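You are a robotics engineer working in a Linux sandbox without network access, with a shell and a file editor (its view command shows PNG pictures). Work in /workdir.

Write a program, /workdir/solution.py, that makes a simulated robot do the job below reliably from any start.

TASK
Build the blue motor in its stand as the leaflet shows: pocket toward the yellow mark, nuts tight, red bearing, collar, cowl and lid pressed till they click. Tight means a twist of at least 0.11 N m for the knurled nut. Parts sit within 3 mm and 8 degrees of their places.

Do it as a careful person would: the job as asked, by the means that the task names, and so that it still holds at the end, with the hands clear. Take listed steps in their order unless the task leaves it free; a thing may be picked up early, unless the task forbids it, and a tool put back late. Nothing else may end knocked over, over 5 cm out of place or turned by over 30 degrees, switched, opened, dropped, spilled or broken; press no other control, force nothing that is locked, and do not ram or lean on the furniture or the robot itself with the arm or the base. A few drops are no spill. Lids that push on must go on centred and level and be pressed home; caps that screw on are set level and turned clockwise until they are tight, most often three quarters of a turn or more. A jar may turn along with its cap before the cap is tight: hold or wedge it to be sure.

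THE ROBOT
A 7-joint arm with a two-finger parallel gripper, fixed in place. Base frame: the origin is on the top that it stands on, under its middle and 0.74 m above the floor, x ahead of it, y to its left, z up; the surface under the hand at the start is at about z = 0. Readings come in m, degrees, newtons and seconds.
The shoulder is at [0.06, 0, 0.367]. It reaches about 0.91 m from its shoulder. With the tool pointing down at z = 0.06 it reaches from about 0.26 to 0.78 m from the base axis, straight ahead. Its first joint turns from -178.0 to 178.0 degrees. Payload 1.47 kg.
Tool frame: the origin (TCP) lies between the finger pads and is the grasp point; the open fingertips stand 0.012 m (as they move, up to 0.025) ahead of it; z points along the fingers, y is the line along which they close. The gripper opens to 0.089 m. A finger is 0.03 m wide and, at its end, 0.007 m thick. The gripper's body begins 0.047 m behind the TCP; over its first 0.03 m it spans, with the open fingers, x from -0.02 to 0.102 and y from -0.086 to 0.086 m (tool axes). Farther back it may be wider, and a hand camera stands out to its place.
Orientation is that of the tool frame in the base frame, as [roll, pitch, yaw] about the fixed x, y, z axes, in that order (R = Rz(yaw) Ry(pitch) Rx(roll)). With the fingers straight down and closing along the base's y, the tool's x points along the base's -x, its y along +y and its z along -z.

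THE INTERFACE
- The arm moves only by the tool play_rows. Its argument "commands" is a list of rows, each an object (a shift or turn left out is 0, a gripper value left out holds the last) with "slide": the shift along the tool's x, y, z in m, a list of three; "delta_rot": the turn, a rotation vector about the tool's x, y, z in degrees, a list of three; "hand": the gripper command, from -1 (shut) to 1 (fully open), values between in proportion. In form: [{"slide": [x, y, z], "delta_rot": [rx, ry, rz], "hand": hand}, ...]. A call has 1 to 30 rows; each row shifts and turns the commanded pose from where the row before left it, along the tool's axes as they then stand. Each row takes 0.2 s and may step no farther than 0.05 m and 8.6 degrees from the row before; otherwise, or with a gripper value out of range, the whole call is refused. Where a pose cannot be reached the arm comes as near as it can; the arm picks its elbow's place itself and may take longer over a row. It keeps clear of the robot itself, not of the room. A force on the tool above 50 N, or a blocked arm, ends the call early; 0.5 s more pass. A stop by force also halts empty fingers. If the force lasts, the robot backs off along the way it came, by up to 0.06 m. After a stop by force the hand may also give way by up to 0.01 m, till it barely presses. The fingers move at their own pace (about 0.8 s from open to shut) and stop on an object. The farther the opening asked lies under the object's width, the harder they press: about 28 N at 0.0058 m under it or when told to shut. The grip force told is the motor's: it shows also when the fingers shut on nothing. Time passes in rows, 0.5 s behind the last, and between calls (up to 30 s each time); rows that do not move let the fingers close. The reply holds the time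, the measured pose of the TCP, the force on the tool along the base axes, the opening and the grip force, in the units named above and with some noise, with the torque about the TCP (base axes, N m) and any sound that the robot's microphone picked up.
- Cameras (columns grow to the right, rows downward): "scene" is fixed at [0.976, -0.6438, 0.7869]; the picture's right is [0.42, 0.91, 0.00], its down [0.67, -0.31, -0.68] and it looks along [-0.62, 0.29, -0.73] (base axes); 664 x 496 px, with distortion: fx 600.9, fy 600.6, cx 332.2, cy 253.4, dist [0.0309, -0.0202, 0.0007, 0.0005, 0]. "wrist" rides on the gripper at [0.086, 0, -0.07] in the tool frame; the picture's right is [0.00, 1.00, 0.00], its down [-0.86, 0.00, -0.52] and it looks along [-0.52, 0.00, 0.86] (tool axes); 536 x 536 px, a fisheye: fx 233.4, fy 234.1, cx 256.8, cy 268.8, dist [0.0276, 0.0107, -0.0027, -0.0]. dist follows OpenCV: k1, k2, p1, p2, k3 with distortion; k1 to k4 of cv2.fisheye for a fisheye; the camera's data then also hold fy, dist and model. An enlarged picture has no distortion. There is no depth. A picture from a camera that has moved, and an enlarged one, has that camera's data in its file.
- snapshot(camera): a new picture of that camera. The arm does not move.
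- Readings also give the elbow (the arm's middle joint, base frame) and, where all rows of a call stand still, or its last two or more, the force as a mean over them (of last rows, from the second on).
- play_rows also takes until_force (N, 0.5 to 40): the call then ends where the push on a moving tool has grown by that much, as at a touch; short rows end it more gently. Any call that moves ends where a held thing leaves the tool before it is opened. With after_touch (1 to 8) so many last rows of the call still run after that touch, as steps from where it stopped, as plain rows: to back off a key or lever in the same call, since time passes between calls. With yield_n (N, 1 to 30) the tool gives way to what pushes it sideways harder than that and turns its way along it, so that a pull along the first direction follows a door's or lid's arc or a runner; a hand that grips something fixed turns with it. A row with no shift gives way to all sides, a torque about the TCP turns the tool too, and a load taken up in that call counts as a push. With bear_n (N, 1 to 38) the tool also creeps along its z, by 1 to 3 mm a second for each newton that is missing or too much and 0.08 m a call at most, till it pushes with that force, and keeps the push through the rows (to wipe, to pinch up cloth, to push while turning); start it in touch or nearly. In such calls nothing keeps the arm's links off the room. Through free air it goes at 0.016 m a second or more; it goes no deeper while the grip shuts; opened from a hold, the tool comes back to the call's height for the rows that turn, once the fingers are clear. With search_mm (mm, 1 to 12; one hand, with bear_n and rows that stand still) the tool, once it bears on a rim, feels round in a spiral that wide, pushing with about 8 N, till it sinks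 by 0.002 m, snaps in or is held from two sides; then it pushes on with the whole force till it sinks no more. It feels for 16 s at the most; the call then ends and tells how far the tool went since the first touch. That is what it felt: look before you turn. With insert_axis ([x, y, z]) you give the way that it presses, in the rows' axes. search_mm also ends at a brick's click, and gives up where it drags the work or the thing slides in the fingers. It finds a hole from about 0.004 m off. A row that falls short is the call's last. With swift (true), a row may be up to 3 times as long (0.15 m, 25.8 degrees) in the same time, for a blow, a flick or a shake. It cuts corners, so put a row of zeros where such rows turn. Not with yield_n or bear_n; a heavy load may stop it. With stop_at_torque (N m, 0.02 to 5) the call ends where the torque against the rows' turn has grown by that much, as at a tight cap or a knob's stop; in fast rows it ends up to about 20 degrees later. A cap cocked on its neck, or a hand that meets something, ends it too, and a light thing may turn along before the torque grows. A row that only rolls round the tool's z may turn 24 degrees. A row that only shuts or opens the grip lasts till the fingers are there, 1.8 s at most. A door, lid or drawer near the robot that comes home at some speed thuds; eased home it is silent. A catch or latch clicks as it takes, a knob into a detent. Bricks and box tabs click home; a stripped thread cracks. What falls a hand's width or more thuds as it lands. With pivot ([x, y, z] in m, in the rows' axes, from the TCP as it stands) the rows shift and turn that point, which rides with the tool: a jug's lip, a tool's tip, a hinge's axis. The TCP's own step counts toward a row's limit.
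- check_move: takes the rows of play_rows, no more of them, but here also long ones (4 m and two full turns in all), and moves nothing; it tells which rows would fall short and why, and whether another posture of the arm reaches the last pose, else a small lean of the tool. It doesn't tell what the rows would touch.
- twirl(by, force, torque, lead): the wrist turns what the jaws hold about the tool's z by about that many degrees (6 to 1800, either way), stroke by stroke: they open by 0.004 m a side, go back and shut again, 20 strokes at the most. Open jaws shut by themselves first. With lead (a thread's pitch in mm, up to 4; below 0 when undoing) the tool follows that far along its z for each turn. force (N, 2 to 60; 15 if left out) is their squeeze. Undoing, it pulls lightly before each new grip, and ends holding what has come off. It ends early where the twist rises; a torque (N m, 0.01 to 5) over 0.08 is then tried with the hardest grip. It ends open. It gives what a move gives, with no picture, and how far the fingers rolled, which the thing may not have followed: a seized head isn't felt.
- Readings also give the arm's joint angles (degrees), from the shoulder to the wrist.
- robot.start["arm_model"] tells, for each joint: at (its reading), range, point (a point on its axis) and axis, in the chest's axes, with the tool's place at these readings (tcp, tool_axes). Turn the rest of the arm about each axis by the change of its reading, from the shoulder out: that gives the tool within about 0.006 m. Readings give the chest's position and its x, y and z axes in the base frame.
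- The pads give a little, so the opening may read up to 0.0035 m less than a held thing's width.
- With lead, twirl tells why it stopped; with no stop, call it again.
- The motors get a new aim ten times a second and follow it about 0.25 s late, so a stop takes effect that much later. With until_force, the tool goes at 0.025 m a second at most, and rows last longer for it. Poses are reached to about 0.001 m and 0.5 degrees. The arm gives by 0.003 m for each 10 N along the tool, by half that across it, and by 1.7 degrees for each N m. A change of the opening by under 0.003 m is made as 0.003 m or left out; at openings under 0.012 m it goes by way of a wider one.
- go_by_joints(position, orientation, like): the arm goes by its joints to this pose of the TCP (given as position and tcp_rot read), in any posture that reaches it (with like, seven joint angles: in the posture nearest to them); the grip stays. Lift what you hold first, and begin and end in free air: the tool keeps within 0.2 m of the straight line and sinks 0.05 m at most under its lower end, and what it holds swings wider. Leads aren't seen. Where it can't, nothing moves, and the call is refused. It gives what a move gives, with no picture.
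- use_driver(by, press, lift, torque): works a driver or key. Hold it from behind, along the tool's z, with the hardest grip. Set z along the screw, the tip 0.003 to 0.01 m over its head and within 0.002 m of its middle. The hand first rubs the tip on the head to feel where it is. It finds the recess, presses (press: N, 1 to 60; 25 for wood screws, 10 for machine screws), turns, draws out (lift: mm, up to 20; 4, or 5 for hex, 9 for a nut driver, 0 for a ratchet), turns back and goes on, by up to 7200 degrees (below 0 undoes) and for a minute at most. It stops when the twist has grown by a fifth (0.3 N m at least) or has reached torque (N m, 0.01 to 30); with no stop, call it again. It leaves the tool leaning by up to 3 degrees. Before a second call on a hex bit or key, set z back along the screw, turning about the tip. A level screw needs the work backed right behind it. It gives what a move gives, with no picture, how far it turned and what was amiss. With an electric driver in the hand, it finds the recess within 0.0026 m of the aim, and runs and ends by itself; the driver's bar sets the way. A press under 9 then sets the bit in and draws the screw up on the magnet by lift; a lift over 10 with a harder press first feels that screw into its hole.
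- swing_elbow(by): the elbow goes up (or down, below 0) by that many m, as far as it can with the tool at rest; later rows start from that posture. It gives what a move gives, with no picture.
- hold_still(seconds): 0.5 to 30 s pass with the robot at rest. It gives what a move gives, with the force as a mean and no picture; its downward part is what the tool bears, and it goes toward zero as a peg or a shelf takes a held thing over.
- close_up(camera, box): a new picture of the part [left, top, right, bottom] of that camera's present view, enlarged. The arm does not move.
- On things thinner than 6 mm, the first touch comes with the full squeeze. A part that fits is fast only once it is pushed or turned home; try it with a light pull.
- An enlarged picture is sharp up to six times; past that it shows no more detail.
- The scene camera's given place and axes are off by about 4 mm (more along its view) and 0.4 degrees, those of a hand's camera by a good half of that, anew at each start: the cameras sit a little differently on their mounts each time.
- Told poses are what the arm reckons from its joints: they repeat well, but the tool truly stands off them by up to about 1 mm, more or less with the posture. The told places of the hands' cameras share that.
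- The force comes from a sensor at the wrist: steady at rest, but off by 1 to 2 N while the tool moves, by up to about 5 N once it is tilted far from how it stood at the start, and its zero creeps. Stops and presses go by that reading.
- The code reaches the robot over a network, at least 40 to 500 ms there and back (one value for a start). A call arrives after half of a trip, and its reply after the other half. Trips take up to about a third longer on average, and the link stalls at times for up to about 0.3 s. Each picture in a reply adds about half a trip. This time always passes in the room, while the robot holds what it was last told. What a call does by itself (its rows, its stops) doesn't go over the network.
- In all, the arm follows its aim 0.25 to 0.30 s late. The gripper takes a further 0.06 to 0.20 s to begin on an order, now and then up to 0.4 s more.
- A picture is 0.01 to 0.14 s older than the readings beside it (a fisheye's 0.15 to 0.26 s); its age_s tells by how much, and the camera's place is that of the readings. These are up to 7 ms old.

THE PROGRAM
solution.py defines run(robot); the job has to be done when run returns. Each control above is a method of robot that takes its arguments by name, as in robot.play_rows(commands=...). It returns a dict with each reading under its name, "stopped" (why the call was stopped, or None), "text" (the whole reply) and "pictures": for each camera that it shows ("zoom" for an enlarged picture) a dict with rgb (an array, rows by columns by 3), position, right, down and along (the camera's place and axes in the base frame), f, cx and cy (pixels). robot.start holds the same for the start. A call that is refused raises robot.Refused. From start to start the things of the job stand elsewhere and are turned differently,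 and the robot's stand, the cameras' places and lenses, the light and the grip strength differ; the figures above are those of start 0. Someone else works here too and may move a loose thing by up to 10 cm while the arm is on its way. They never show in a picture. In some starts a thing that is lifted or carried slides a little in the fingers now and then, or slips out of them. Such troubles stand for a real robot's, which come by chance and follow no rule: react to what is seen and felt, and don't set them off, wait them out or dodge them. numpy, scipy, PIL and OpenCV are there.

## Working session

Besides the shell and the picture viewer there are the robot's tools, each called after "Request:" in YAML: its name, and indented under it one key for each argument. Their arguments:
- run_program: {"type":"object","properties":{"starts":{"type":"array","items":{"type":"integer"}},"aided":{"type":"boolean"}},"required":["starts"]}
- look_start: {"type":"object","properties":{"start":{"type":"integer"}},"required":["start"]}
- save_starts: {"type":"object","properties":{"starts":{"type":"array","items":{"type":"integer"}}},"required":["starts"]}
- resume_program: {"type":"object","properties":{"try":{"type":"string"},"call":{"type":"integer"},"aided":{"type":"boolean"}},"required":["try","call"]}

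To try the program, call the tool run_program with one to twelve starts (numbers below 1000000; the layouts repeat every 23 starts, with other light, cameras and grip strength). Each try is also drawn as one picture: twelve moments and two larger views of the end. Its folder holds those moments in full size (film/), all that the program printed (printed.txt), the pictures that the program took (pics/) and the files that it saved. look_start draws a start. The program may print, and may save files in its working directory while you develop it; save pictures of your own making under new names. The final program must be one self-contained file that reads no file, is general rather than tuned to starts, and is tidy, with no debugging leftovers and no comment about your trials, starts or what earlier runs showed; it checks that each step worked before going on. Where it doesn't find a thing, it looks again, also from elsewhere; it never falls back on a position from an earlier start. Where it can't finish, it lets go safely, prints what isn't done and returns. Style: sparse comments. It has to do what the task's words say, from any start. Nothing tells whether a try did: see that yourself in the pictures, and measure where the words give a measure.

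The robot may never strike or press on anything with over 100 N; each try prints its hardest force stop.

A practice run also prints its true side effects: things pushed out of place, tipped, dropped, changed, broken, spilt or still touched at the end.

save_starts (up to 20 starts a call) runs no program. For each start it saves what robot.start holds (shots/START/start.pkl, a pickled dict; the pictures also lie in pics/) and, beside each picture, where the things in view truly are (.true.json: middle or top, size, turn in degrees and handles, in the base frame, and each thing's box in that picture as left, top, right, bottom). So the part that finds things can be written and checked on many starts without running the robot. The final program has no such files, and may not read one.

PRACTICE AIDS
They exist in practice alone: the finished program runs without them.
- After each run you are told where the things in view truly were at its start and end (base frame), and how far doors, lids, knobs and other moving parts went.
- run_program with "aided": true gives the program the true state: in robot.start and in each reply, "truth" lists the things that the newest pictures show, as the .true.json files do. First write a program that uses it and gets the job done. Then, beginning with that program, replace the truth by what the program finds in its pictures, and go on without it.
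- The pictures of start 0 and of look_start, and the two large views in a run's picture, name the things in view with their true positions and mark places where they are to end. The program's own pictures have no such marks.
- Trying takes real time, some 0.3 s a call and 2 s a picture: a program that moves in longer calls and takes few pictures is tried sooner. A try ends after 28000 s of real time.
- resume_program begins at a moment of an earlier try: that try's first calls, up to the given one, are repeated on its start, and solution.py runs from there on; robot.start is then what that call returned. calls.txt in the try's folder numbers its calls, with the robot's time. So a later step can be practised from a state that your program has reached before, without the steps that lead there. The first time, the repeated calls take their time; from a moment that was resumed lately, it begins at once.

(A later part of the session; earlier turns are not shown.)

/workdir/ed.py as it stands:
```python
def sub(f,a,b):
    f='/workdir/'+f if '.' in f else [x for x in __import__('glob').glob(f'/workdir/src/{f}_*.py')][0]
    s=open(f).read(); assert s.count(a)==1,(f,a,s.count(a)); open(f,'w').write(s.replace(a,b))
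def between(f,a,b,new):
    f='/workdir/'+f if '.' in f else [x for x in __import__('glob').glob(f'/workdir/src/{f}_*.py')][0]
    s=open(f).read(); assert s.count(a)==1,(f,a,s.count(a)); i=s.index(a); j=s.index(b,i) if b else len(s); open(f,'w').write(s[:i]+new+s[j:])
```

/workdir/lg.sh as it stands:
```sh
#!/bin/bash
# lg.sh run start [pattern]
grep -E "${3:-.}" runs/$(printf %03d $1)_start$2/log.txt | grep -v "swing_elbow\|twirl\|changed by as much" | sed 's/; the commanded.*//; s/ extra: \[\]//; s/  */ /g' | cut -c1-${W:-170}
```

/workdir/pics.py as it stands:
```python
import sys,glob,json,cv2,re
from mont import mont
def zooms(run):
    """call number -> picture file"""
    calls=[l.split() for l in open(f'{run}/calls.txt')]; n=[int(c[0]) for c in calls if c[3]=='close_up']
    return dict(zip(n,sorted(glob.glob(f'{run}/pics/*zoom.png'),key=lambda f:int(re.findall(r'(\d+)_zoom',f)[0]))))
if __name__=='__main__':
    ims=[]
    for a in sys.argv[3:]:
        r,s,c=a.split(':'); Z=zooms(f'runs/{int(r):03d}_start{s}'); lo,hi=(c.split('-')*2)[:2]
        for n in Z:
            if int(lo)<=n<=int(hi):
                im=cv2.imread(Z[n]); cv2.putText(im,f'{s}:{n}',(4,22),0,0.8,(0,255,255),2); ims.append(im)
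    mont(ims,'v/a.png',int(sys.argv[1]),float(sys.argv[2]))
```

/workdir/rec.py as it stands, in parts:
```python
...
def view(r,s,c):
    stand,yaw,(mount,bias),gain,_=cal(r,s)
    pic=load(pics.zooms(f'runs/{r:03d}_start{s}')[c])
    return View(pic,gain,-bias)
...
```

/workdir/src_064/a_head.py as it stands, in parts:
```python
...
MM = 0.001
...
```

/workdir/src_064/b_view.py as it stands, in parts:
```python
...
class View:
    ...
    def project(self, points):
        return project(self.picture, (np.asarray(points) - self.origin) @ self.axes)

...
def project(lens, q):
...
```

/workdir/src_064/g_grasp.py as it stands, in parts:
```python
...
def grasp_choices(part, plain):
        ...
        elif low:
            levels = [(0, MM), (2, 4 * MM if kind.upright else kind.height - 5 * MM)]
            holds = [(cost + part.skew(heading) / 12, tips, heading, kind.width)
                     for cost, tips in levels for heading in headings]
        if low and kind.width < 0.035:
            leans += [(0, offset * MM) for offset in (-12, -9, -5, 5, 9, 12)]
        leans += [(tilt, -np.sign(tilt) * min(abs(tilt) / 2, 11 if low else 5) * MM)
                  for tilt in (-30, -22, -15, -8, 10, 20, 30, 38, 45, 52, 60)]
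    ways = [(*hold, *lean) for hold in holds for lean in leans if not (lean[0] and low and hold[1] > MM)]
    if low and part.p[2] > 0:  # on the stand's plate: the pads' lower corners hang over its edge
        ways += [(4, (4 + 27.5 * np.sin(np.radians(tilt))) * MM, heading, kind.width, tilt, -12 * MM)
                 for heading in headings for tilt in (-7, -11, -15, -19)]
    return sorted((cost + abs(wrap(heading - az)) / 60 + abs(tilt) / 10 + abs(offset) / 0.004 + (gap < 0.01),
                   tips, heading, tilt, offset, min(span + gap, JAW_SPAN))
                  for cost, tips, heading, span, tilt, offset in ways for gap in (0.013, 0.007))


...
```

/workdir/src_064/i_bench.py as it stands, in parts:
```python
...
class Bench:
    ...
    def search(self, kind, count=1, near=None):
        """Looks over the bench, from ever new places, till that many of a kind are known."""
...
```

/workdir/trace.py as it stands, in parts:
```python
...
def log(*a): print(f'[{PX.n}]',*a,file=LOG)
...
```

Request:
run_program:
  starts: [710,711,712,713,714,715,716,717,718,719,720,721]
  aided: true

```text
start 710: the program ran to its end; ended at 335 s after 270 calls; force stops 0; side effects: none; picture: runs/065_start710/film.png
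truly, at the start (base frame, m): drive end shield middle [0.503, -0.128, 0.04], turned 0.0 degrees; blue motor stator middle [0.203, -0.038, 0.025], turned -1.0 degrees; cage rotor middle [0.832, -0.088, 0.064], turned 157.0 degrees; bearing spacer middle [0.574, -0.161, 0.004], turned 64.0 degrees; green sealed bearing middle [0.852, -0.196, 0.004], turned -65.0 degrees; fan end shield middle [0.727, -0.152, 0.009], turned -14.0 degrees; cooling fan middle [0.837, 0.026, 0.006], turned 2.0 degrees; little yellow capacitor middle [0.354, 0.166, 0.022], turned -44.0 degrees; red sealed bearing middle [0.459, 0.174, 0.004], turned 139.0 degrees; knurled nut middle [0.389, 0.023, 0.007], turned 113.0 degrees; knurled nut middle [0.587, -0.219, 0.007], turned -50.0 degrees; knurled nut middle [0.311, 0.022, 0.007], turned -156.0 degrees; knurled nut middle [0.76, -0.031, 0.007], turned -134.0 degrees; fan collar middle [0.395, -0.204, 0.004], turned -15.0 degrees; blue fan cowl middle [0.674, -0.064, 0.018], turned 174.0 degrees; pocket lid middle [0.407, -0.134, 0.009], turned -21.0 degrees
truly, at the end (base frame, m): drive end shield middle [0.5, -0.025, 0.08], turned 0.0 degrees; blue motor stator middle [0.203, -0.038, 0.025], turned -1.0 degrees; cage rotor middle [0.832, -0.088, 0.064], turned 157.0 degrees; bearing spacer middle [0.574, -0.161, 0.004], turned 64.0 degrees; green sealed bearing middle [0.852, -0.196, 0.004], turned -65.0 degrees; fan end shield middle [0.727, -0.152, 0.009], turned -14.0 degrees; cooling fan middle [0.837, 0.026, 0.006], turned 2.0 degrees; little yellow capacitor middle [0.354, 0.166, 0.022], turned -44.0 degrees; red sealed bearing middle [0.386, -0.033, 0.013], turned 87.0 degrees; knurled nut middle [0.389, 0.023, 0.007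], turned 113.0 degrees; knurled nut middle [0.587, -0.219, 0.007], turned -50.0 degrees; knurled nut middle [0.311, 0.022, 0.007], turned -156.0 degrees; knurled nut middle [0.76, -0.031, 0.007], turned -134.0 degrees; fan collar middle [0.395, -0.204, 0.004], turned -15.0 degrees; blue fan cowl middle [0.674, -0.064, 0.018], turned 174.0 degrees; pocket lid middle [0.407, -0.134, 0.009], turned -21.0 degrees
Stopped: the red bearing was not found. Not done: red bearing, stator, rotor, spacer, green bearing, fan end shield, knurled nut, fan, collar, cowl, capacitor, lid
built 1 calls 270 real 399 cpu 56

start 711: the program ran to its end; ended at 638 s after 460 calls; force stops 0; side effects: none; picture: runs/065_start711/film.png
truly, at the start (base frame, m): drive end shield middle [0.178, -0.358, 0.04], turned 34.0 degrees; blue motor stator middle [0.29, -0.278, 0.025], turned -35.0 degrees; cage rotor middle [0.46, -0.305, 0.064], turned -29.0 degrees; bearing spacer middle [0.422, -0.395, 0.004], turned -177.0 degrees; green sealed bearing middle [0.258, -0.519, 0.004], turned -6.0 degrees; fan end shield middle [0.398, -0.534, 0.009], turned 65.0 degrees; cooling fan middle [0.586, -0.519, 0.006], turned 23.0 degrees; little yellow capacitor middle [0.256, -0.175, 0.022], turned 50.0 degrees; red sealed bearing middle [0.169, -0.228, 0.004], turned -88.0 degrees; knurled nut middle [0.337, -0.495, 0.007], turned -29.0 degrees; knurled nut middle [0.221, -0.248, 0.007], turned -169.0 degrees; knurled nut middle [0.226, -0.433, 0.007], turned 80.0 degrees; knurled nut middle [0.048, -0.327, 0.007], turned 79.0 degrees; fan collar middle [0.511, -0.363, 0.004], turned 111.0 degrees; blue fan cowl middle [0.541, -0.604, 0.018], turned -40.0 degrees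; pocket lid middle [0.358, -0.185, 0.009], turned 104.0 degrees
truly, at the end (base frame, m): drive end shield middle [0.335, -0.371, 0.08], turned 45.0 degrees; blue motor stator middle [0.324, -0.382, 0.074], turned -44.0 degrees; cage rotor middle [0.335, -0.371, 0.074], turned -37.0 degrees; bearing spacer middle [0.335, -0.371, 0.094], turned -174.0 degrees; green sealed bearing middle [0.309, -0.418, 0.01], turned -128.0 degrees; fan end shield middle [0.398, -0.534, 0.009], turned 65.0 degrees; cooling fan middle [0.586, -0.519, 0.006], turned 23.0 degrees; little yellow capacitor middle [0.256, -0.175, 0.022], turned 50.0 degrees; knurled nut middle [0.337, -0.495, 0.007], turned -29.0 degrees; knurled nut middle [0.221, -0.248, 0.007], turned -169.0 degrees; knurled nut middle [0.226, -0.433, 0.007], turned 80.0 degrees; knurled nut middle [0.048, -0.327, 0.007], turned 79.0 degrees; fan collar middle [0.511, -0.363, 0.004], turned 111.0 degrees; blue fan cowl middle [0.541, -0.604, 0.018], turned -40.0 degrees; pocket lid middle [0.358, -0.185, 0.009], turned 104.0 degrees; rotor rest middle [0.492, -0.442, 0.024], turned -45.0 degrees
Stopped: the green bearing was not found. Not done: green bearing, fan end shield, knurled nut, fan, collar, cowl, capacitor, lid
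built 5 calls 460 real 583 cpu 57

start 712: the program ran to its end; ended at 2544 s after 1350 calls; force stops 0; side effects: none; picture: runs/065_start712/film.png
truly, at the start (base frame, m): drive end shield middle [0.338, 0.093, 0.04], turned 102.0 degrees; blue motor stator middle [0.161, 0.292, 0.025], turned -119.0 degrees; cage rotor middle [0.593, 0.484, 0.064], turned -50.0 degrees; bearing spacer middle [0.381, 0.449, 0.004], turned -28.0 degrees; green sealed bearing middle [0.31, 0.426, 0.004], turned 146.0 degrees; fan end shield middle [0.522, 0.35, 0.009], turned 42.0 degrees; cooling fan middle [0.56, 0.562, 0.006], turned 137.0 degrees; little yellow capacitor middle [0.259, 0.322, 0.022], turned -133.0 degrees; red sealed bearing middle [0.191, 0.105, 0.004], turned -72.0 degrees; knurled nut middle [0.59, 0.38, 0.007], turned -32.0 degrees; knurled nut middle [0.3, 0.234, 0.007], turned -19.0 degrees; knurled nut middle [0.53, 0.462, 0.007], turned -130.0 degrees; knurled nut middle [0.419, 0.394, 0.007], turned 3.0 degrees; fan collar middle [0.482, 0.574, 0.004], turned 139.0 degrees; blue fan cowl middle [0.708, 0.458, 0.018], turned -161.0 degrees; pocket lid middle [0.202, 0.194, 0.009], turned -89.0 degrees
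truly, at the end (base frame, m): drive end shield middle [0.371, 0.337, 0.08], turned 135.0 degrees; blue motor stator middle [0.383, 0.325, 0.074], turned 43.0 degrees; fan end shield middle [0.371, 0.337, 0.105], turned 45.0 degrees; cooling fan middle [0.371, 0.337, 0.121], turned 135.0 degrees; knurled nut middle [0.409, 0.337, 0.114], turned -48.0 degrees; knurled nut middle [0.371, 0.374, 0.114], turned -39.0 degrees; knurled nut middle [0.334, 0.337, 0.114], turned -50.0 degrees; knurled nut middle [0.371, 0.299, 0.114], turned -75.0 degrees; blue fan cowl middle [0.371, 0.337, 0.125], turned -151.0 degrees; pocket lid middle [0.405, 0.301, 0.092], turned -158.0 degrees; rotor rest middle [0.442, 0.491, 0.024], turned 45.0 degrees; leaflet middle [0.186, 0.583, 0.133], turned 46.0 degrees
built 16 calls 1350 real 1881 cpu 128

start 713: the program ran to its end; ended at 636 s after 497 calls; force stops 0; side effects: none; picture: runs/065_start713/film.png
truly, at the start (base frame, m): drive end shield middle [0.232, -0.139, 0.04], turned 130.0 degrees; blue motor stator middle [0.117, -0.186, 0.025], turned -27.0 degrees; cage rotor middle [0.388, -0.349, 0.064], turned -56.0 degrees; bearing spacer middle [0.622, -0.367, 0.004], turned -162.0 degrees; green sealed bearing middle [0.708, -0.28, 0.004], turned 99.0 degrees; fan end shield middle [0.7, -0.354, 0.009], turned -89.0 degrees; cooling fan middle [0.468, -0.056, 0.006], turned -32.0 degrees; little yellow capacitor middle [0.503, -0.25, 0.022], turned 134.0 degrees; red sealed bearing middle [0.46, -0.371, 0.004], turned -106.0 degrees; knurled nut middle [0.487, -0.313, 0.007], turned -172.0 degrees; knurled nut middle [0.277, -0.411, 0.007], turned 16.0 degrees; knurled nut middle [0.532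, -0.424, 0.007], turned -74.0 degrees; knurled nut middle [0.141, -0.415, 0.007], turned -118.0 degrees; fan collar middle [0.323, -0.165, 0.004], turned 43.0 degrees; blue fan cowl middle [0.571, -0.299, 0.018], turned -66.0 degrees; pocket lid middle [0.285, -0.31, 0.009], turned 15.0 degrees
truly, at the end (base frame, m): drive end shield middle [0.401, -0.226, 0.08], turned 90.0 degrees; blue motor stator middle [0.117, -0.186, 0.025], turned -27.0 degrees; cage rotor middle [0.388, -0.349, 0.064], turned -56.0 degrees; bearing spacer middle [0.611, -0.36, 0.004], turned -159.0 degrees; green sealed bearing middle [0.654, -0.27, 0.004], turned 98.0 degrees; fan end shield middle [0.7, -0.354, 0.009], turned -89.0 degrees; cooling fan middle [0.468, -0.056, 0.006], turned -32.0 degrees; little yellow capacitor middle [0.503, -0.25, 0.022], turned 134.0 degrees; red sealed bearing middle [0.389, -0.119, 0.013], turned 1.0 degrees; knurled nut middle [0.487, -0.313, 0.007], turned -172.0 degrees; knurled nut middle [0.277, -0.411, 0.007], turned 16.0 degrees; knurled nut middle [0.532, -0.424, 0.007], turned -74.0 degrees; knurled nut middle [0.141, -0.415, 0.007], turned -118.0 degrees; fan collar middle [0.323, -0.165, 0.004], turned 43.0 degrees; blue fan cowl middle [0.571, -0.299, 0.018], turned -66.0 degrees; pocket lid middle [0.285, -0.31, 0.009], turned 15.0 degrees
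Stopped: the red bearing was not found. Not done: red bearing, stator, rotor, spacer, green bearing, fan end shield, knurled nut, fan, collar, cowl, capacitor, lid
built 1 calls 497 real 585 cpu 81

start 714: the program ran to its end; ended at 359 s after 351 calls; force stops 0; side effects: none; picture: runs/065_start714/film.png
truly, at the start (base frame, m): drive end shield middle [0.248, 0.329, 0.04], turned -115.0 degrees; blue motor stator middle [0.382, -0.002, 0.025], turned -70.0 degrees; cage rotor middle [0.535, 0.299, 0.064], turned -135.0 degrees; bearing spacer middle [0.415, 0.51, 0.004], turned 18.0 degrees; green sealed bearing middle [0.586, 0.249, 0.004], turned 111.0 degrees; fan end shield middle [0.674, 0.287, 0.009], turned 154.0 degrees; cooling fan middle [0.639, 0.411, 0.006], turned 28.0 degrees; little yellow capacitor middle [0.299, 0.231, 0.022], turned -153.0 degrees; red sealed bearing middle [0.474, 0.079, 0.004], turned 107.0 degrees; knurled nut middle [0.399, 0.182, 0.007], turned -144.0 degrees; knurled nut middle [0.419, 0.132, 0.007], turned 115.0 degrees; knurled nut middle [0.553, 0.148, 0.007], turned 109.0 degrees; knurled nut middle [0.596, 0.374, 0.007], turned -155.0 degrees; fan collar middle [0.489, 0.197, 0.004], turned 4.0 degrees; blue fan cowl middle [0.749, 0.368, 0.018], turned 97.0 degrees; pocket lid middle [0.421, 0.394, 0.009], turned 56.0 degrees
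truly, at the end (base frame, m): drive end shield middle [0.443, 0.265, 0.08], turned -135.0 degrees; blue motor stator middle [0.382, -0.002, 0.025], turned -70.0 degrees; cage rotor middle [0.535, 0.299, 0.064], turned -135.0 degrees; bearing spacer middle [0.415, 0.51, 0.004], turned 18.0 degrees; green sealed bearing middle [0.586, 0.249, 0.004], turned 111.0 degrees; fan end shield middle [0.674, 0.287, 0.009], turned 154.0 degrees; cooling fan middle [0.639, 0.411, 0.006], turned 28.0 degrees; little yellow capacitor middle [0.299, 0.231, 0.022], turned -153.0 degrees; red sealed bearing middle [0.433, 0.149, 0.013], turned 104.0 degrees; knurled nut middle [0.368, 0.17, 0.007], turned -143.0 degrees; knurled nut middle [0.421, 0.13, 0.007], turned 116.0 degrees; knurled nut middle [0.553, 0.148, 0.007], turned 109.0 degrees; knurled nut middle [0.596, 0.374, 0.007], turned -155.0 degrees; fan collar middle [0.496, 0.149, 0.004], turned -1.0 degrees; blue fan cowl middle [0.749, 0.368, 0.018], turned 97.0 degrees; pocket lid middle [0.421, 0.394, 0.009], turned 56.0 degrees
Stopped: the red bearing was not found. Not done: red bearing, stator, rotor, spacer, green bearing, fan end shield, knurled nut, fan, collar, cowl, capacitor, lid
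built 1 calls 351 real 453 cpu 67

start 715: the program ran to its end; ended at 948 s after 585 calls; force stops 0; side effects: none; picture: runs/065_start715/film.png
truly, at the start (base frame, m): drive end shield middle [0.271, -0.004, 0.04], turned -160.0 degrees; blue motor stator middle [0.427, 0.263, 0.025], turned -92.0 degrees; cage rotor middle [0.541, -0.052, 0.064], turned 136.0 degrees; bearing spacer middle [0.552, 0.05, 0.004], turned -159.0 degrees; green sealed bearing middle [0.795, 0.095, 0.004], turned 133.0 degrees; fan end shield middle [0.875, 0.134, 0.009], turned -105.0 degrees; cooling fan middle [0.809, -0.026, 0.006], turned 105.0 degrees; little yellow capacitor middle [0.429, 0.144, 0.022], turned 42.0 degrees; red sealed bearing middle [0.624, 0.238, 0.004], turned 63.0 degrees; knurled nut middle [0.272, 0.204, 0.007], turned -53.0 degrees; knurled nut middle [0.35, -0.049, 0.007], turned 79.0 degrees; knurled nut middle [0.712, -0.06, 0.007], turned -102.0 degrees; knurled nut middle [0.461, 0.024, 0.007], turned 55.0 degrees; fan collar middle [0.789, 0.051, 0.004], turned 69.0 degrees; blue fan cowl middle [0.655, 0.021, 0.018], turned 153.0 degrees; pocket lid middle [0.292, 0.137, 0.009], turned -21.0 degrees
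truly, at the end (base frame, m): drive end shield middle [0.55, 0.125, 0.08], turned -90.0 degrees; blue motor stator middle [0.55, 0.108, 0.074], turned 0.0 degrees; cage rotor middle [0.55, 0.124, 0.074], turned 142.0 degrees; green sealed bearing middle [0.55, 0.124, 0.101], turned 104.0 degrees; fan end shield middle [0.875, 0.134, 0.009], turned -105.0 degrees; cooling fan middle [0.809, -0.026, 0.006], turned 105.0 degrees; little yellow capacitor middle [0.429, 0.144, 0.022], turned 42.0 degrees; knurled nut middle [0.272, 0.204, 0.007], turned -53.0 degrees; knurled nut middle [0.35, -0.049, 0.007], turned 79.0 degrees; knurled nut middle [0.712, -0.06, 0.007], turned -102.0 degrees; knurled nut middle [0.461, 0.024, 0.007], turned 55.0 degrees; fan collar middle [0.716, -0.01, 0.004], turned 65.0 degrees; blue fan cowl middle [0.655, 0.021, 0.018], turned 153.0 degrees; pocket lid middle [0.292, 0.137, 0.009], turned -21.0 degrees; rotor rest middle [0.71, 0.185, 0.024], turned 0.0 degrees; leaflet middle [0.546, 0.433, 0.133], turned -7.0 degrees
Stopped: the fan end shield could not be picked up. Not done: fan end shield, knurled nut, fan, collar, cowl, capacitor, lid
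built 6 calls 585 real 772 cpu 112

start 716: the program ran to its end; ended at 3397 s after 1712 calls; force stops 0; side effects: none; picture: runs/065_start716/film.png
truly, at the start (base frame, m): drive end shield middle [-0.007, -0.348, 0.04], turned -79.0 degrees; blue motor stator middle [0.091, -0.186, 0.025], turned 123.0 degrees; cage rotor middle [0.373, -0.364, 0.064], turned -163.0 degrees; bearing spacer middle [0.209, -0.302, 0.004], turned 49.0 degrees; green sealed bearing middle [0.228, -0.342, 0.004], turned 50.0 degrees; fan end shield middle [0.209, -0.636, 0.009], turned -132.0 degrees; cooling fan middle [0.237, -0.543, 0.006], turned 37.0 degrees; little yellow capacitor middle [0.167, -0.233, 0.022], turned 4.0 degrees; red sealed bearing middle [0.135, -0.556, 0.004], turned 114.0 degrees; knurled nut middle [0.019, -0.527, 0.007], turned -86.0 degrees; knurled nut middle [0.103, -0.514, 0.007], turned -41.0 degrees; knurled nut middle [0.452, -0.7, 0.007], turned 25.0 degrees; knurled nut middle [0.104, -0.596, 0.007], turned -151.0 degrees; fan collar middle [0.268, -0.323, 0.004], turned 144.0 degrees; blue fan cowl middle [0.408, -0.595, 0.018], turned 55.0 degrees; pocket lid middle [0.244, -0.255, 0.009], turned 65.0 degrees
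truly, at the end (base frame, m): drive end shield middle [0.159, -0.407, 0.08], turned -45.0 degrees; blue motor stator middle [0.148, -0.419, 0.074], turned -45.0 degrees; fan end shield middle [0.16, -0.407, 0.105], turned -135.0 degrees; cooling fan middle [0.159, -0.407, 0.121], turned 88.0 degrees; knurled nut middle [0.122, -0.407, 0.114], turned -54.0 degrees; knurled nut middle [0.197, -0.407, 0.114], turned -46.0 degrees; knurled nut middle [0.159, -0.445, 0.114], turned 10.0 degrees; knurled nut middle [0.159, -0.37, 0.114], turned -138.0 degrees; blue fan cowl middle [0.16, -0.407, 0.125], turned 70.0 degrees; pocket lid middle [0.125, -0.442, 0.092], turned -19.0 degrees; rotor rest middle [0.315, -0.477, 0.024], turned -45.0 degrees; leaflet middle [0.392, -0.14, 0.133], turned -45.0 degrees
gave up the collar could not be picked up
built 16 calls 1712 real 2298 cpu 222

start 717: the program ran to its end; ended at 1486 s after 955 calls; force stops 0; side effects: none; picture: runs/065_start717/film.png
truly, at the start (base frame, m): drive end shield middle [0.422, 0.187, 0.04], turned 160.0 degrees; blue motor stator middle [0.183, 0.248, 0.025], turned 51.0 degrees; cage rotor middle [0.734, 0.526, 0.064], turned -83.0 degrees; bearing spacer middle [0.54, 0.534, 0.004], turned 85.0 degrees; green sealed bearing middle [0.269, 0.254, 0.004], turned -140.0 degrees; fan end shield middle [0.644, 0.469, 0.009], turned 179.0 degrees; cooling fan middle [0.314, 0.498, 0.006], turned 146.0 degrees; little yellow capacitor middle [0.278, 0.385, 0.022], turned 82.0 degrees; red sealed bearing middle [0.547, 0.248, 0.004], turned 107.0 degrees; knurled nut middle [0.205, 0.452, 0.007], turned 121.0 degrees; knurled nut middle [0.383, 0.081, 0.007],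 turned -142.0 degrees; knurled nut middle [0.497, 0.228, 0.007], turned 65.0 degrees; knurled nut middle [0.307, 0.224, 0.007], turned -168.0 degrees; fan collar middle [0.599, 0.577, 0.004], turned -119.0 degrees; blue fan cowl middle [0.471, 0.389, 0.018], turned 69.0 degrees; pocket lid middle [0.472, 0.281, 0.009], turned -168.0 degrees
truly, at the end (base frame, m): drive end shield middle [0.371, 0.336, 0.08], turned -135.0 degrees; blue motor stator middle [0.383, 0.324, 0.074], turned 45.0 degrees; cage rotor middle [0.371, 0.336, 0.074], turned -77.0 degrees; green sealed bearing middle [0.372, 0.336, 0.101], turned -166.0 degrees; fan end shield middle [0.644, 0.469, 0.009], turned 179.0 degrees; cooling fan middle [0.314, 0.498, 0.006], turned 146.0 degrees; little yellow capacitor middle [0.278, 0.385, 0.022], turned 82.0 degrees; knurled nut middle [0.205, 0.452, 0.007], turned 121.0 degrees; knurled nut middle [0.383, 0.081, 0.007], turned -142.0 degrees; knurled nut middle [0.497, 0.228, 0.007], turned 65.0 degrees; knurled nut middle [0.307, 0.224, 0.007], turned -168.0 degrees; fan collar middle [0.53, 0.452, 0.004], turned -124.0 degrees; blue fan cowl middle [0.471, 0.389, 0.018], turned 69.0 degrees; pocket lid middle [0.472, 0.281, 0.009], turned -168.0 degrees; rotor rest middle [0.442, 0.491, 0.024], turned 45.0 degrees
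Stopped: the fan end shield could not be picked up. Not done: fan end shield, knurled nut, fan, collar, cowl, capacitor, lid
built 6 calls 955 real 967 cpu 98

start 718: the program ran to its end; ended at 893 s after 621 calls; force stops 0; side effects: none; picture: runs/065_start718/film.png
truly, at the start (base frame, m): drive end shield middle [0.369, -0.338, 0.04], turned -38.0 degrees; blue motor stator middle [0.234, -0.317, 0.025], turned 85.0 degrees; cage rotor middle [0.339, -0.152, 0.064], turned -6.0 degrees; bearing spacer middle [0.597, -0.277, 0.004], turned -138.0 degrees; green sealed bearing middle [0.769, -0.179, 0.004], turned 89.0 degrees; fan end shield middle [0.722, -0.373, 0.009], turned 177.0 degrees; cooling fan middle [0.661, -0.269, 0.006], turned -165.0 degrees; little yellow capacitor middle [0.327, -0.255, 0.022], turned 59.0 degrees; red sealed bearing middle [0.56, -0.075, 0.004], turned 79.0 degrees; knurled nut middle [0.076, -0.316, 0.007], turned 156.0 degrees; knurled nut middle [0.228, -0.163, 0.007], turned 155.0 degrees; knurled nut middle [0.514, -0.349, 0.007], turned -121.0 degrees; knurled nut middle [0.243, -0.427, 0.007], turned -40.0 degrees; fan collar middle [0.372, -0.222, 0.004], turned -26.0 degrees; blue fan cowl middle [0.839, -0.244, 0.018], turned 27.0 degrees; pocket lid middle [0.529, -0.128, 0.009], turned 115.0 degrees
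truly, at the end (base frame, m): drive end shield middle [0.45, -0.225, 0.08], turned 0.0 degrees; blue motor stator middle [0.45, -0.242, 0.074], turned 0.0 degrees; cage rotor middle [0.45, -0.225, 0.074], turned 22.0 degrees; green sealed bearing middle [0.45, -0.226, 0.101], turned 102.0 degrees; fan end shield middle [0.722, -0.373, 0.009], turned 177.0 degrees; cooling fan middle [0.551, -0.336, 0.006], turned -174.0 degrees; little yellow capacitor middle [0.327, -0.255, 0.022], turned 59.0 degrees; knurled nut middle [0.076, -0.316, 0.007], turned 156.0 degrees; knurled nut middle [0.228, -0.163, 0.007], turned 155.0 degrees; knurled nut middle [0.514, -0.349, 0.007], turned -121.0 degrees; knurled nut middle [0.243, -0.427, 0.007], turned -40.0 degrees; blue fan cowl middle [0.839, -0.244, 0.018], turned 27.0 degrees; pocket lid middle [0.529, -0.128, 0.009], turned 115.0 degrees; rotor rest middle [0.61, -0.165, 0.024], turned 0.0 degrees
Stopped: the fan end shield could not be picked up. Not done: fan end shield, knurled nut, fan, collar, cowl, capacitor, lid
built 6 calls 621 real 701 cpu 84

start 719: the program ran to its end; ended at 1438 s after 894 calls; force stops 0; side effects: none; picture: runs/065_start719/film.png
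truly, at the start (base frame, m): drive end shield middle [0.3, 0.063, 0.04], turned -145.0 degrees; blue motor stator middle [0.178, 0.053, 0.025], turned 42.0 degrees; cage rotor middle [0.197, 0.151, 0.064], turned -138.0 degrees; bearing spacer middle [0.285, 0.229, 0.004], turned -64.0 degrees; green sealed bearing middle [0.456, 0.128, 0.004], turned 6.0 degrees; fan end shield middle [0.595, 0.362, 0.009], turned -134.0 degrees; cooling fan middle [0.698, 0.424, 0.006], turned 107.0 degrees; little yellow capacitor middle [0.531, 0.424, 0.022], turned 87.0 degrees; red sealed bearing middle [0.257, 0.002, 0.004], turned 58.0 degrees; knurled nut middle [0.23, 0.094, 0.007], turned 23.0 degrees; knurled nut middle [0.283, -0.056, 0.007], turned 95.0 degrees; knurled nut middle [0.369, 0.032, 0.007], turned -48.0 degrees; knurled nut middle [0.301, 0.296, 0.007], turned -27.0 degrees; fan collar middle [0.507, 0.175, 0.004], turned 164.0 degrees; blue fan cowl middle [0.587, 0.511, 0.018], turned -49.0 degrees; pocket lid middle [0.382, -0.045, 0.009], turned -62.0 degrees
truly, at the end (base frame, m): drive end shield middle [0.371, 0.194, 0.08], turned -135.0 degrees; blue motor stator middle [0.383, 0.183, 0.074], turned 47.0 degrees; cage rotor middle [0.371, 0.195, 0.074], turned -141.0 degrees; bearing spacer middle [0.371, 0.195, 0.094], turned -79.0 degrees; green sealed bearing middle [0.388, 0.26, 0.01], turned 59.0 degrees; fan end shield middle [0.595, 0.362, 0.009], turned -134.0 degrees; cooling fan middle [0.698, 0.424, 0.006], turned 107.0 degrees; little yellow capacitor middle [0.531, 0.424, 0.022], turned 87.0 degrees; knurled nut middle [0.23, 0.094, 0.007], turned 23.0 degrees; knurled nut middle [0.283, -0.056, 0.007], turned 95.0 degrees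; knurled nut middle [0.369, 0.032, 0.007], turned -48.0 degrees; knurled nut middle [0.297, 0.29, 0.007], turned -28.0 degrees; fan collar middle [0.507, 0.175, 0.004], turned 164.0 degrees; blue fan cowl middle [0.587, 0.511, 0.018], turned -49.0 degrees; pocket lid middle [0.382, -0.045, 0.009], turned -62.0 degrees; leaflet middle [0.212, 0.46, 0.133], turned 40.0 degrees
Stopped: the green bearing could not be picked up. Not done: green bearing, fan end shield, knurled nut, fan, collar, cowl, capacitor, lid
built 5 calls 894 real 1007 cpu 164

start 720: the program ran to its end; ended at 526 s after 473 calls; force stops 0; side effects: motor bearing big on the floor; picture: runs/065_start720/film.png
truly, at the start (base frame, m): drive end shield middle [0.366, -0.022, 0.04], turned 180.0 degrees; blue motor stator middle [0.24, -0.113, 0.025], turned 3.0 degrees; cage rotor middle [0.512, -0.1, 0.07], turned -5.0 degrees; bearing spacer middle [0.67, -0.194, 0.004], turned -133.0 degrees; green sealed bearing middle [0.852, -0.127, 0.004], turned -45.0 degrees; fan end shield middle [0.778, -0.055, 0.009], turned 66.0 degrees; cooling fan middle [0.467, 0.028, 0.006], turned -178.0 degrees; little yellow capacitor middle [0.51, -0.249, 0.022], turned 120.0 degrees; red sealed bearing middle [0.356, -0.163, 0.004], turned -142.0 degrees; knurled nut middle [0.279, -0.009, 0.007], turned -28.0 degrees; knurled nut middle [0.561, -0.259, 0.007], turned -129.0 degrees; knurled nut middle [0.388, -0.315, 0.007], turned -15.0 degrees; knurled nut middle [0.432, -0.199, 0.007], turned -94.0 degrees; fan collar middle [0.718, -0.32, 0.004], turned -22.0 degrees; blue fan cowl middle [0.637, -0.266, 0.018], turned -157.0 degrees; pocket lid middle [0.371, -0.233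, 0.009], turned -76.0 degrees
truly, at the end (base frame, m): drive end shield middle [0.451, -0.125, 0.08], turned -180.0 degrees; blue motor stator middle [0.24, -0.113, 0.025], turned 3.0 degrees; cage rotor middle [0.512, -0.1, 0.07], turned -5.0 degrees; bearing spacer middle [0.67, -0.194, 0.004], turned -133.0 degrees; green sealed bearing middle [0.705, -0.14, 0.004], turned -46.0 degrees; fan end shield middle [0.778, -0.055, 0.009], turned 66.0 degrees; cooling fan middle [0.467, 0.028, 0.006], turned -178.0 degrees; little yellow capacitor middle [0.51, -0.249, 0.022], turned 120.0 degrees; knurled nut middle [0.279, -0.009, 0.007], turned -28.0 degrees; knurled nut middle [0.561, -0.259, 0.007], turned -129.0 degrees; knurled nut middle [0.388, -0.315, 0.007], turned -15.0 degrees; knurled nut middle [0.432, -0.199, 0.007], turned -94.0 degrees; fan collar middle [0.718, -0.32, 0.004], turned -22.0 degrees; blue fan cowl middle [0.637, -0.266, 0.018], turned -157.0 degrees; pocket lid middle [0.358, -0.244, 0.009], turned -112.0 degrees; rotor rest middle [0.61, -0.065, 0.024], turned 0.0 degrees
Stopped: the red bearing was not found. Not done: red bearing, stator, rotor, spacer, green bearing, fan end shield, knurled nut, fan, collar, cowl, capacitor, lid
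built 1 calls 473 real 556 cpu 86

start 721: the program ran to its end; ended at 2502 s after 1283 calls; force stops 0; side effects: none; picture: runs/065_start721/film.png
truly, at the start (base frame, m): drive end shield middle [0.396, 0.126, 0.04], turned 43.0 degrees; blue motor stator middle [0.198, 0.176, 0.025], turned 68.0 degrees; cage rotor middle [0.4, 0.499, 0.064], turned 63.0 degrees; bearing spacer middle [0.669, 0.298, 0.004], turned -70.0 degrees; green sealed bearing middle [0.599, 0.427, 0.004], turned -166.0 degrees; fan end shield middle [0.474, 0.198, 0.009], turned -23.0 degrees; cooling fan middle [0.542, 0.376, 0.006], turned -177.0 degrees; little yellow capacitor middle [0.207, 0.304, 0.022], turned 92.0 degrees; red sealed bearing middle [0.278, 0.043, 0.004], turned -148.0 degrees; knurled nut middle [0.354, 0.228, 0.007], turned 41.0 degrees; knurled nut middle [0.609, 0.236, 0.007], turned -26.0 degrees; knurled nut middle [0.516, 0.126, 0.007], turned -120.0 degrees; knurled nut middle [0.279, 0.426, 0.007], turned -46.0 degrees; fan collar middle [0.355, 0.388, 0.004], turned -142.0 degrees; blue fan cowl middle [0.741, 0.41, 0.018], turned 131.0 degrees; pocket lid middle [0.283, 0.303, 0.009], turned 71.0 degrees
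truly, at the end (base frame, m): drive end shield middle [0.442, 0.336, 0.08], turned 45.0 degrees; blue motor stator middle [0.454, 0.325, 0.074], turned 47.0 degrees; fan end shield middle [0.441, 0.337, 0.105], turned -45.0 degrees; cooling fan middle [0.441, 0.337, 0.121], turned -107.0 degrees; knurled nut middle [0.442, 0.374, 0.114], turned 7.0 degrees; knurled nut middle [0.404, 0.336, 0.114], turned 174.0 degrees; knurled nut middle [0.479, 0.337, 0.114], turned -57.0 degrees; knurled nut middle [0.442, 0.299, 0.114], turned -73.0 degrees; blue fan cowl middle [0.441, 0.337, 0.125], turned 145.0 degrees; pocket lid middle [0.478, 0.303, 0.092], turned -111.0 degrees; rotor rest middle [0.513, 0.491, 0.024], turned 45.0 degrees; leaflet middle [0.204, 0.572, 0.133], turned 51.0 degrees
built 16 calls 1283 real 1783 cpu 97
```

```bash
cd /workdir && for s in 715 718; do W=130 ./lg.sh 65 $s "measure|lift|set_down|TROUBLE|DONE|\*" | grep -A9 "DONE green"; done; grep -c "lift fan end" runs/065_start717/log.txt
```

```text
[504] DONE green bearing t 852 shaft [-0.6 -0.7 0. ]
[509] measure fan end shield [324.8 9. 0. ] 0.99 TRUE [325.3 8.6 9. ] z[0.0, 0.017] tilt0 yaw-105.0
[514] measure fan end shield [324.8 9.1 0. ] 0.99 TRUE [325.3 8.6 9. ] z[0.0, 0.017] tilt0 yaw-105.0
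[519] measure fan end shield [325. 9.1 0. ] 0.99 TRUE [325.3 8.6 9. ] z[0.0, 0.017] tilt0 yaw-105.0
[524] measure fan end shield [325. 9.1 0. ] 0.99 TRUE [325.3 8.6 9. ] z[0.0, 0.017] tilt0 yaw-105.0
[529] measure fan end shield [325. 9.1 0. ] 0.99 TRUE [325.3 8.6 9. ] z[0.0, 0.017] tilt0 yaw-105.0
[534] measure fan end shield [325.1 9.2 0. ] 0.99 TRUE [325.3 8.6 9. ] z[0.0, 0.017] tilt0 yaw-105.0
[539] measure fan end shield [324.8 9.1 0. ] 0.99 TRUE [325.3 8.6 9. ] z[0.0, 0.017] tilt0 yaw-105.0
[544] measure fan end shield [324.8 9. 0. ] 0.99 TRUE [325.3 8.6 9. ] z[0.0, 0.017] tilt0 yaw-105.0
[549] measure fan end shield [324.8 8.9 0. ] 0.99 TRUE [325.3 8.6 9. ] z[0.0, 0.017] tilt0 yaw-105.0
[525] DONE green bearing t 790 shaft [-0. -0.3 0. ]
[530] measure fan end shield [ 271.2 -148.4 0. ] 0.98 TRUE [ 272.3 -147.7 9. ] z[0.0, 0.017] tilt0 yaw177.0 extra: [('colla', 0.99
[535] measure fan end shield [ 271.2 -148.2 0. ] 0.99 TRUE [ 272.3 -147.7 9. ] z[0.0, 0.017] tilt0 yaw177.0 extra: [('colla', 0.99
[540] measure fan end shield [ 271.2 -148.2 0. ] 0.99 TRUE [ 272.3 -147.7 9. ] z[0.0, 0.017] tilt0 yaw177.0 extra: [('colla', 0.99
[545] measure fan end shield [ 271.2 -148.1 0. ] 0.99 TRUE [ 272.3 -147.7 9. ] z[0.0, 0.017] tilt0 yaw177.0 extra: [('colla', 0.99
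[550] measure fan end shield [ 271.2 -148.2 0. ] 0.99 TRUE [ 272.3 -147.7 9. ] z[0.0, 0.017] tilt0 yaw177.0 extra: [('colla', 0.99
[555] measure MISS fan end shield LYING 270 [ 250.2 -211.7 0. ] 0.00 TRUE [ 272.3 -147.7 9. ] z[0.0, 0.017] tilt0 yaw177.0 extra: 
[560] measure fan end shield [ 271.3 -147.9 0. ] 0.99 TRUE [ 272.3 -147.7 9. ] z[0.0, 0.017] tilt0 yaw177.0 extra: [('colla', 0.99
[565] measure fan end shield [ 271.2 -147.9 0. ] 0.99 TRUE [ 272.3 -147.7 9. ] z[0.0, 0.017] tilt0 yaw177.0 extra: [('colla', 0.99
[570] measure fan end shield [ 271.1 -148. 0. ] 0.99 TRUE [ 272.3 -147.7 9. ] z[0.0, 0.017] tilt0 yaw177.0 extra: [('colla', 0.99,
0
```

```bash
cd /workdir && cat > v/e1.py <<'E'
from ed import *
sub('g','if not (lean[0] and low and hold[1] > MM)]','if not (lean[0] and hold[1] > kind.tips)]')
E
PYTHONPATH=. python3 v/e1.py; for s in 710 711 712 713 714 715 716 717 718 719 720 721; do echo -n "$s: "; grep -A12 "TROUBLE Slip" runs/065_start$s/log.txt | grep -E "TROUBLE Slip|\] after" | sed -E 's/.*TROUBLE Slipped\(.(.).*\) ([a-z]+) .*/\1 \2/; s/.*after (TRUE)? ?//; s/ +/ /g; s/z\[.*\] //; s/ yaw.*/;/' | tr '\n' ' '; echo; done; cat > v/t.py <<'E'
from rec import *
ims=[]
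for s,p in ((710,[0.386,-0.033]),(713,[0.389,-0.119]),(714,[0.433,0.149])):
    run=f'runs/065_start{s}'; Z=pics.zooms(run); c0=int(re.search(r'\[(\d+)\] TROUBLE Slip',open(run+'/log.txt').read())[1]); n=0
    for c in sorted(Z):
        if c>c0 and n<5:
            v=view(65,s,c); uv=v.project(np.array([[*p,0.013]]))[0]; h,w=v.rgb.shape[:2]
            k=np.linalg.norm(v.project(np.array([[p[0]+0.035,p[1],0.013]]))[0]-uv)
            if k<uv[0]<w-k and k<uv[1]<h-k:
                ims.append(cv2.resize(np.clip(v.rgb[int(uv[1]-k):int(uv[1]+k),int(uv[0]-k):int(uv[0]+k)],0,255).astype(np.uint8),(240,240))); n+=1
    ims+=[np.zeros((240,240,3),np.uint8)]*(5-n)
cv2.imwrite('v/a.png',np.vstack([np.hstack(ims[k:k+5]) for k in range(0,15,5)])[...,::-1])
E
PYTHONPATH=.:$PYTHONPATH python3 v/t.py
```

```text
710: t red [-113.9 -8.3 13. ] tilt90; 
711: t green [ 13.7 -52.4 10. ] tilt180; 
712: t spacer [ -3.5 103.2 4. ] tilt0; t green [-83.4 27.5 4. ] tilt0; t knurled [29.1 63.6 13. ] tilt180; t knurled [108.9 10.5 7. ] tilt180; t capacitor [25.5 58.6 28. ] tilt0; 
713: t red [-10.8 106. 13. ] tilt90; 
714: a drive [-61.1 208.6 40. ] tilt0; t red [-88.4 -75.6 13. ] tilt90; 
715: t red [-62.7 23.2 10. ] tilt0; t green [ 87.3 -24. 4. ] tilt0; 
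716: t spacer [ 1. 52.5 10. ] tilt0; a spacer [ 74.6 120.4 4. ] tilt0; t green [-54.1 -9.7 10. ] tilt180; a knurled [ 32.2 123.2 7. ] tilt0; a fan [ -57.7 -153.2 6. ] tilt0; t collar [ 8.8 51.8 10. ] tilt0; t capacitor [-148.9 25.7 11. ] tilt90; 
717: 
718: t spacer [-176.8 37.1 4. ] tilt0; 
719: t green [58.6 19. 10. ] tilt0; 
720: t red [-959.6 -663.3 -727. ] tilt90; 
721: t red [-75.8 6.2 7. ] tilt164; t knurled [ 27.5 26.1 114. ] tilt0; t knurled [ 26.8 26.8 114. ] tilt0; t fan [169.7 -97.5 6. ] tilt0; t lid [ 88.5 -181.7 15. ] tilt90; 
```

View /workdir/v/a.png

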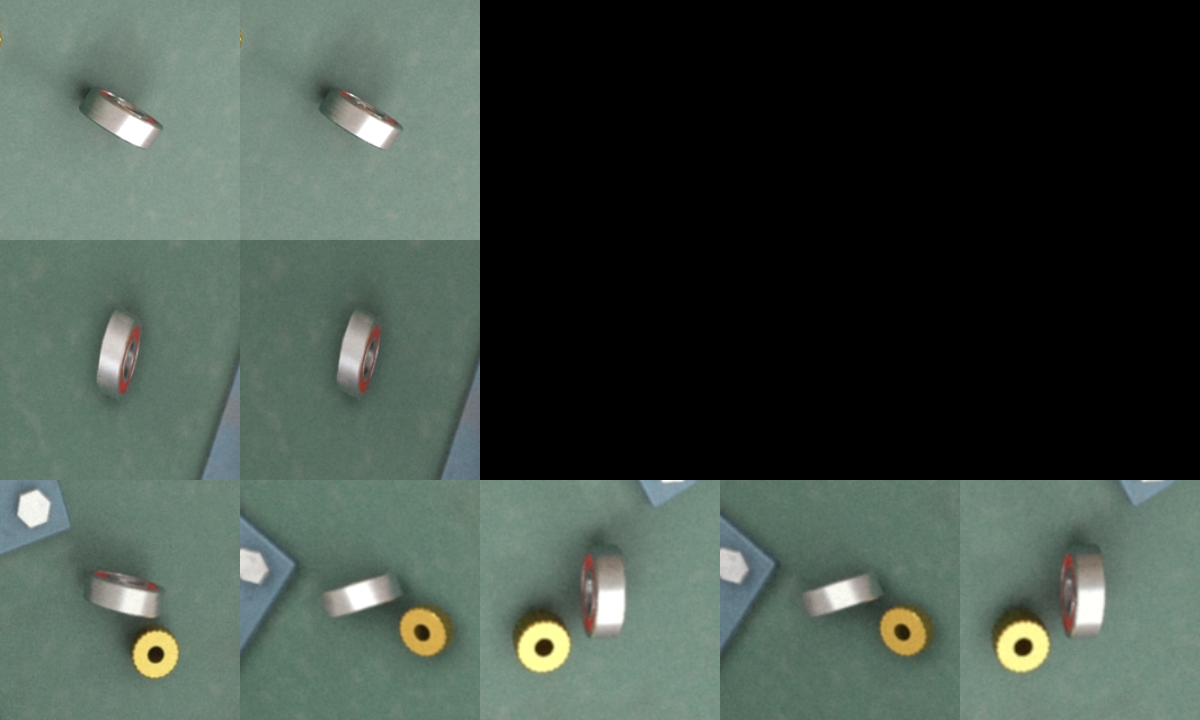

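```bash
cd /workdir && W=165 ./lg.sh 65 719 "measure|lift|set_down|TROUBLE|DONE|\*" | grep -A16 "TROUBLE Slip"; W=140 ./lg.sh 65 716 "measure|lift|set_down|TROUBLE|DONE|\*" | grep -A5 "TROUBLE Slip.*collar"
```

```text
[479] TROUBLE Slipped('test') green bearing [ 58.2 18.5 153.4]
[494] measure green bearing [58.1 18.4 6. ] 0.59 TRUE [58.6 19. 10. ] z[0.006, 0.013] tilt0 yaw65.0
[502] * play_rows {} mean force: [0.43, -0.52, 3.33] | stopped in row 1: the held thing left the tool
[504] lift FAIL green bearing [58.1 18.4 6. ] cost 12.1 tilt -7 roll 0 w 34.8 None 2TRUE [58.6 19. 10. ] z[0.006, 0.013] tilt0 yaw65.0
[516] measure green bearing [58.3 34.4 6. ] 0.83 TRUE [58.6 34.5 10. ] z[0.006, 0.013] tilt0 yaw59.0
[521] measure knurled nut [ 22. 121.9 0. ] 0.99 TRUE [ 22.5 121.5 7. ] z[0.0, 0.014] tilt0 yaw-27.0
[532] lift knurled nut [ 22. 121.9 0. ] cost 0.0 tilt 0 roll 0 w 15.6 [ 0.4 0. 26.1] 
[537] set_down [ 14.9 120. 0. ]
[542] measure green bearing [57.8 34.4 6. ] 0.83 TRUE [58.6 34.5 10. ] z[0.006, 0.013] tilt0 yaw59.0
[547] measure knurled nut [ 14.9 120. 0. ] 1.00 TRUE [ 15.5 120.1 7. ] z[0.0, 0.014] tilt0 yaw-27.0
[556] lift knurled nut [ 14.9 120. 0. ] cost 0.0 tilt 0 roll 0 w 15.6 [ 1. -0. 26.] 
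[561] set_down [ 15.2 119.2 0. ]
[566] measure green bearing [57.9 34.1 6. ] 0.83 TRUE [58.6 34.5 10. ] z[0.006, 0.013] tilt0 yaw59.0
[571] measure knurled nut [ 14.6 119.4 0. ] 1.00 TRUE [ 14.8 119.4 7. ] z[0.0, 0.014] tilt0 yaw-27.0
[580] lift knurled nut [ 14.6 119.4 0. ] cost 0.0 tilt 0 roll 0 w 15.6 [ 0.2 0. 26.1] 
[585] set_down [ 14.7 119.6 0. ]
[590] measure green bearing [58.1 34.3 6. ] 0.83 TRUE [58.6 34.5 10. ] z[0.006, 0.013] tilt0 yaw59.0
[992] TROUBLE Slipped('test') collar [ 7.8 52.7 152. ]
[1007] measure collar [ 7.6 52.8 6. ] 0.98 TRUE [ 8.8 51.8 10. ] z[0.006, 0.014] tilt0 yaw153.0
[1014] measure lid [-47.5 167.7 0. ] 0.79 TRUE [-46.3 166.4 9. ] z[0.0, 0.018] tilt0 yaw65.0
[1024] lift lid [-47.5 167.5 0. ] cost 0.0 tilt 0 roll 0 w 29.9 [-0.5 0. 25.3] 
[1029] set_down [-44.5 165. 0. ]
[1035] measure collar [ 7.6 52.5 6. ] 1.00 TRUE [ 8.8 51.8 10. ] z[0.006, 0.014] tilt0 yaw153.0
```

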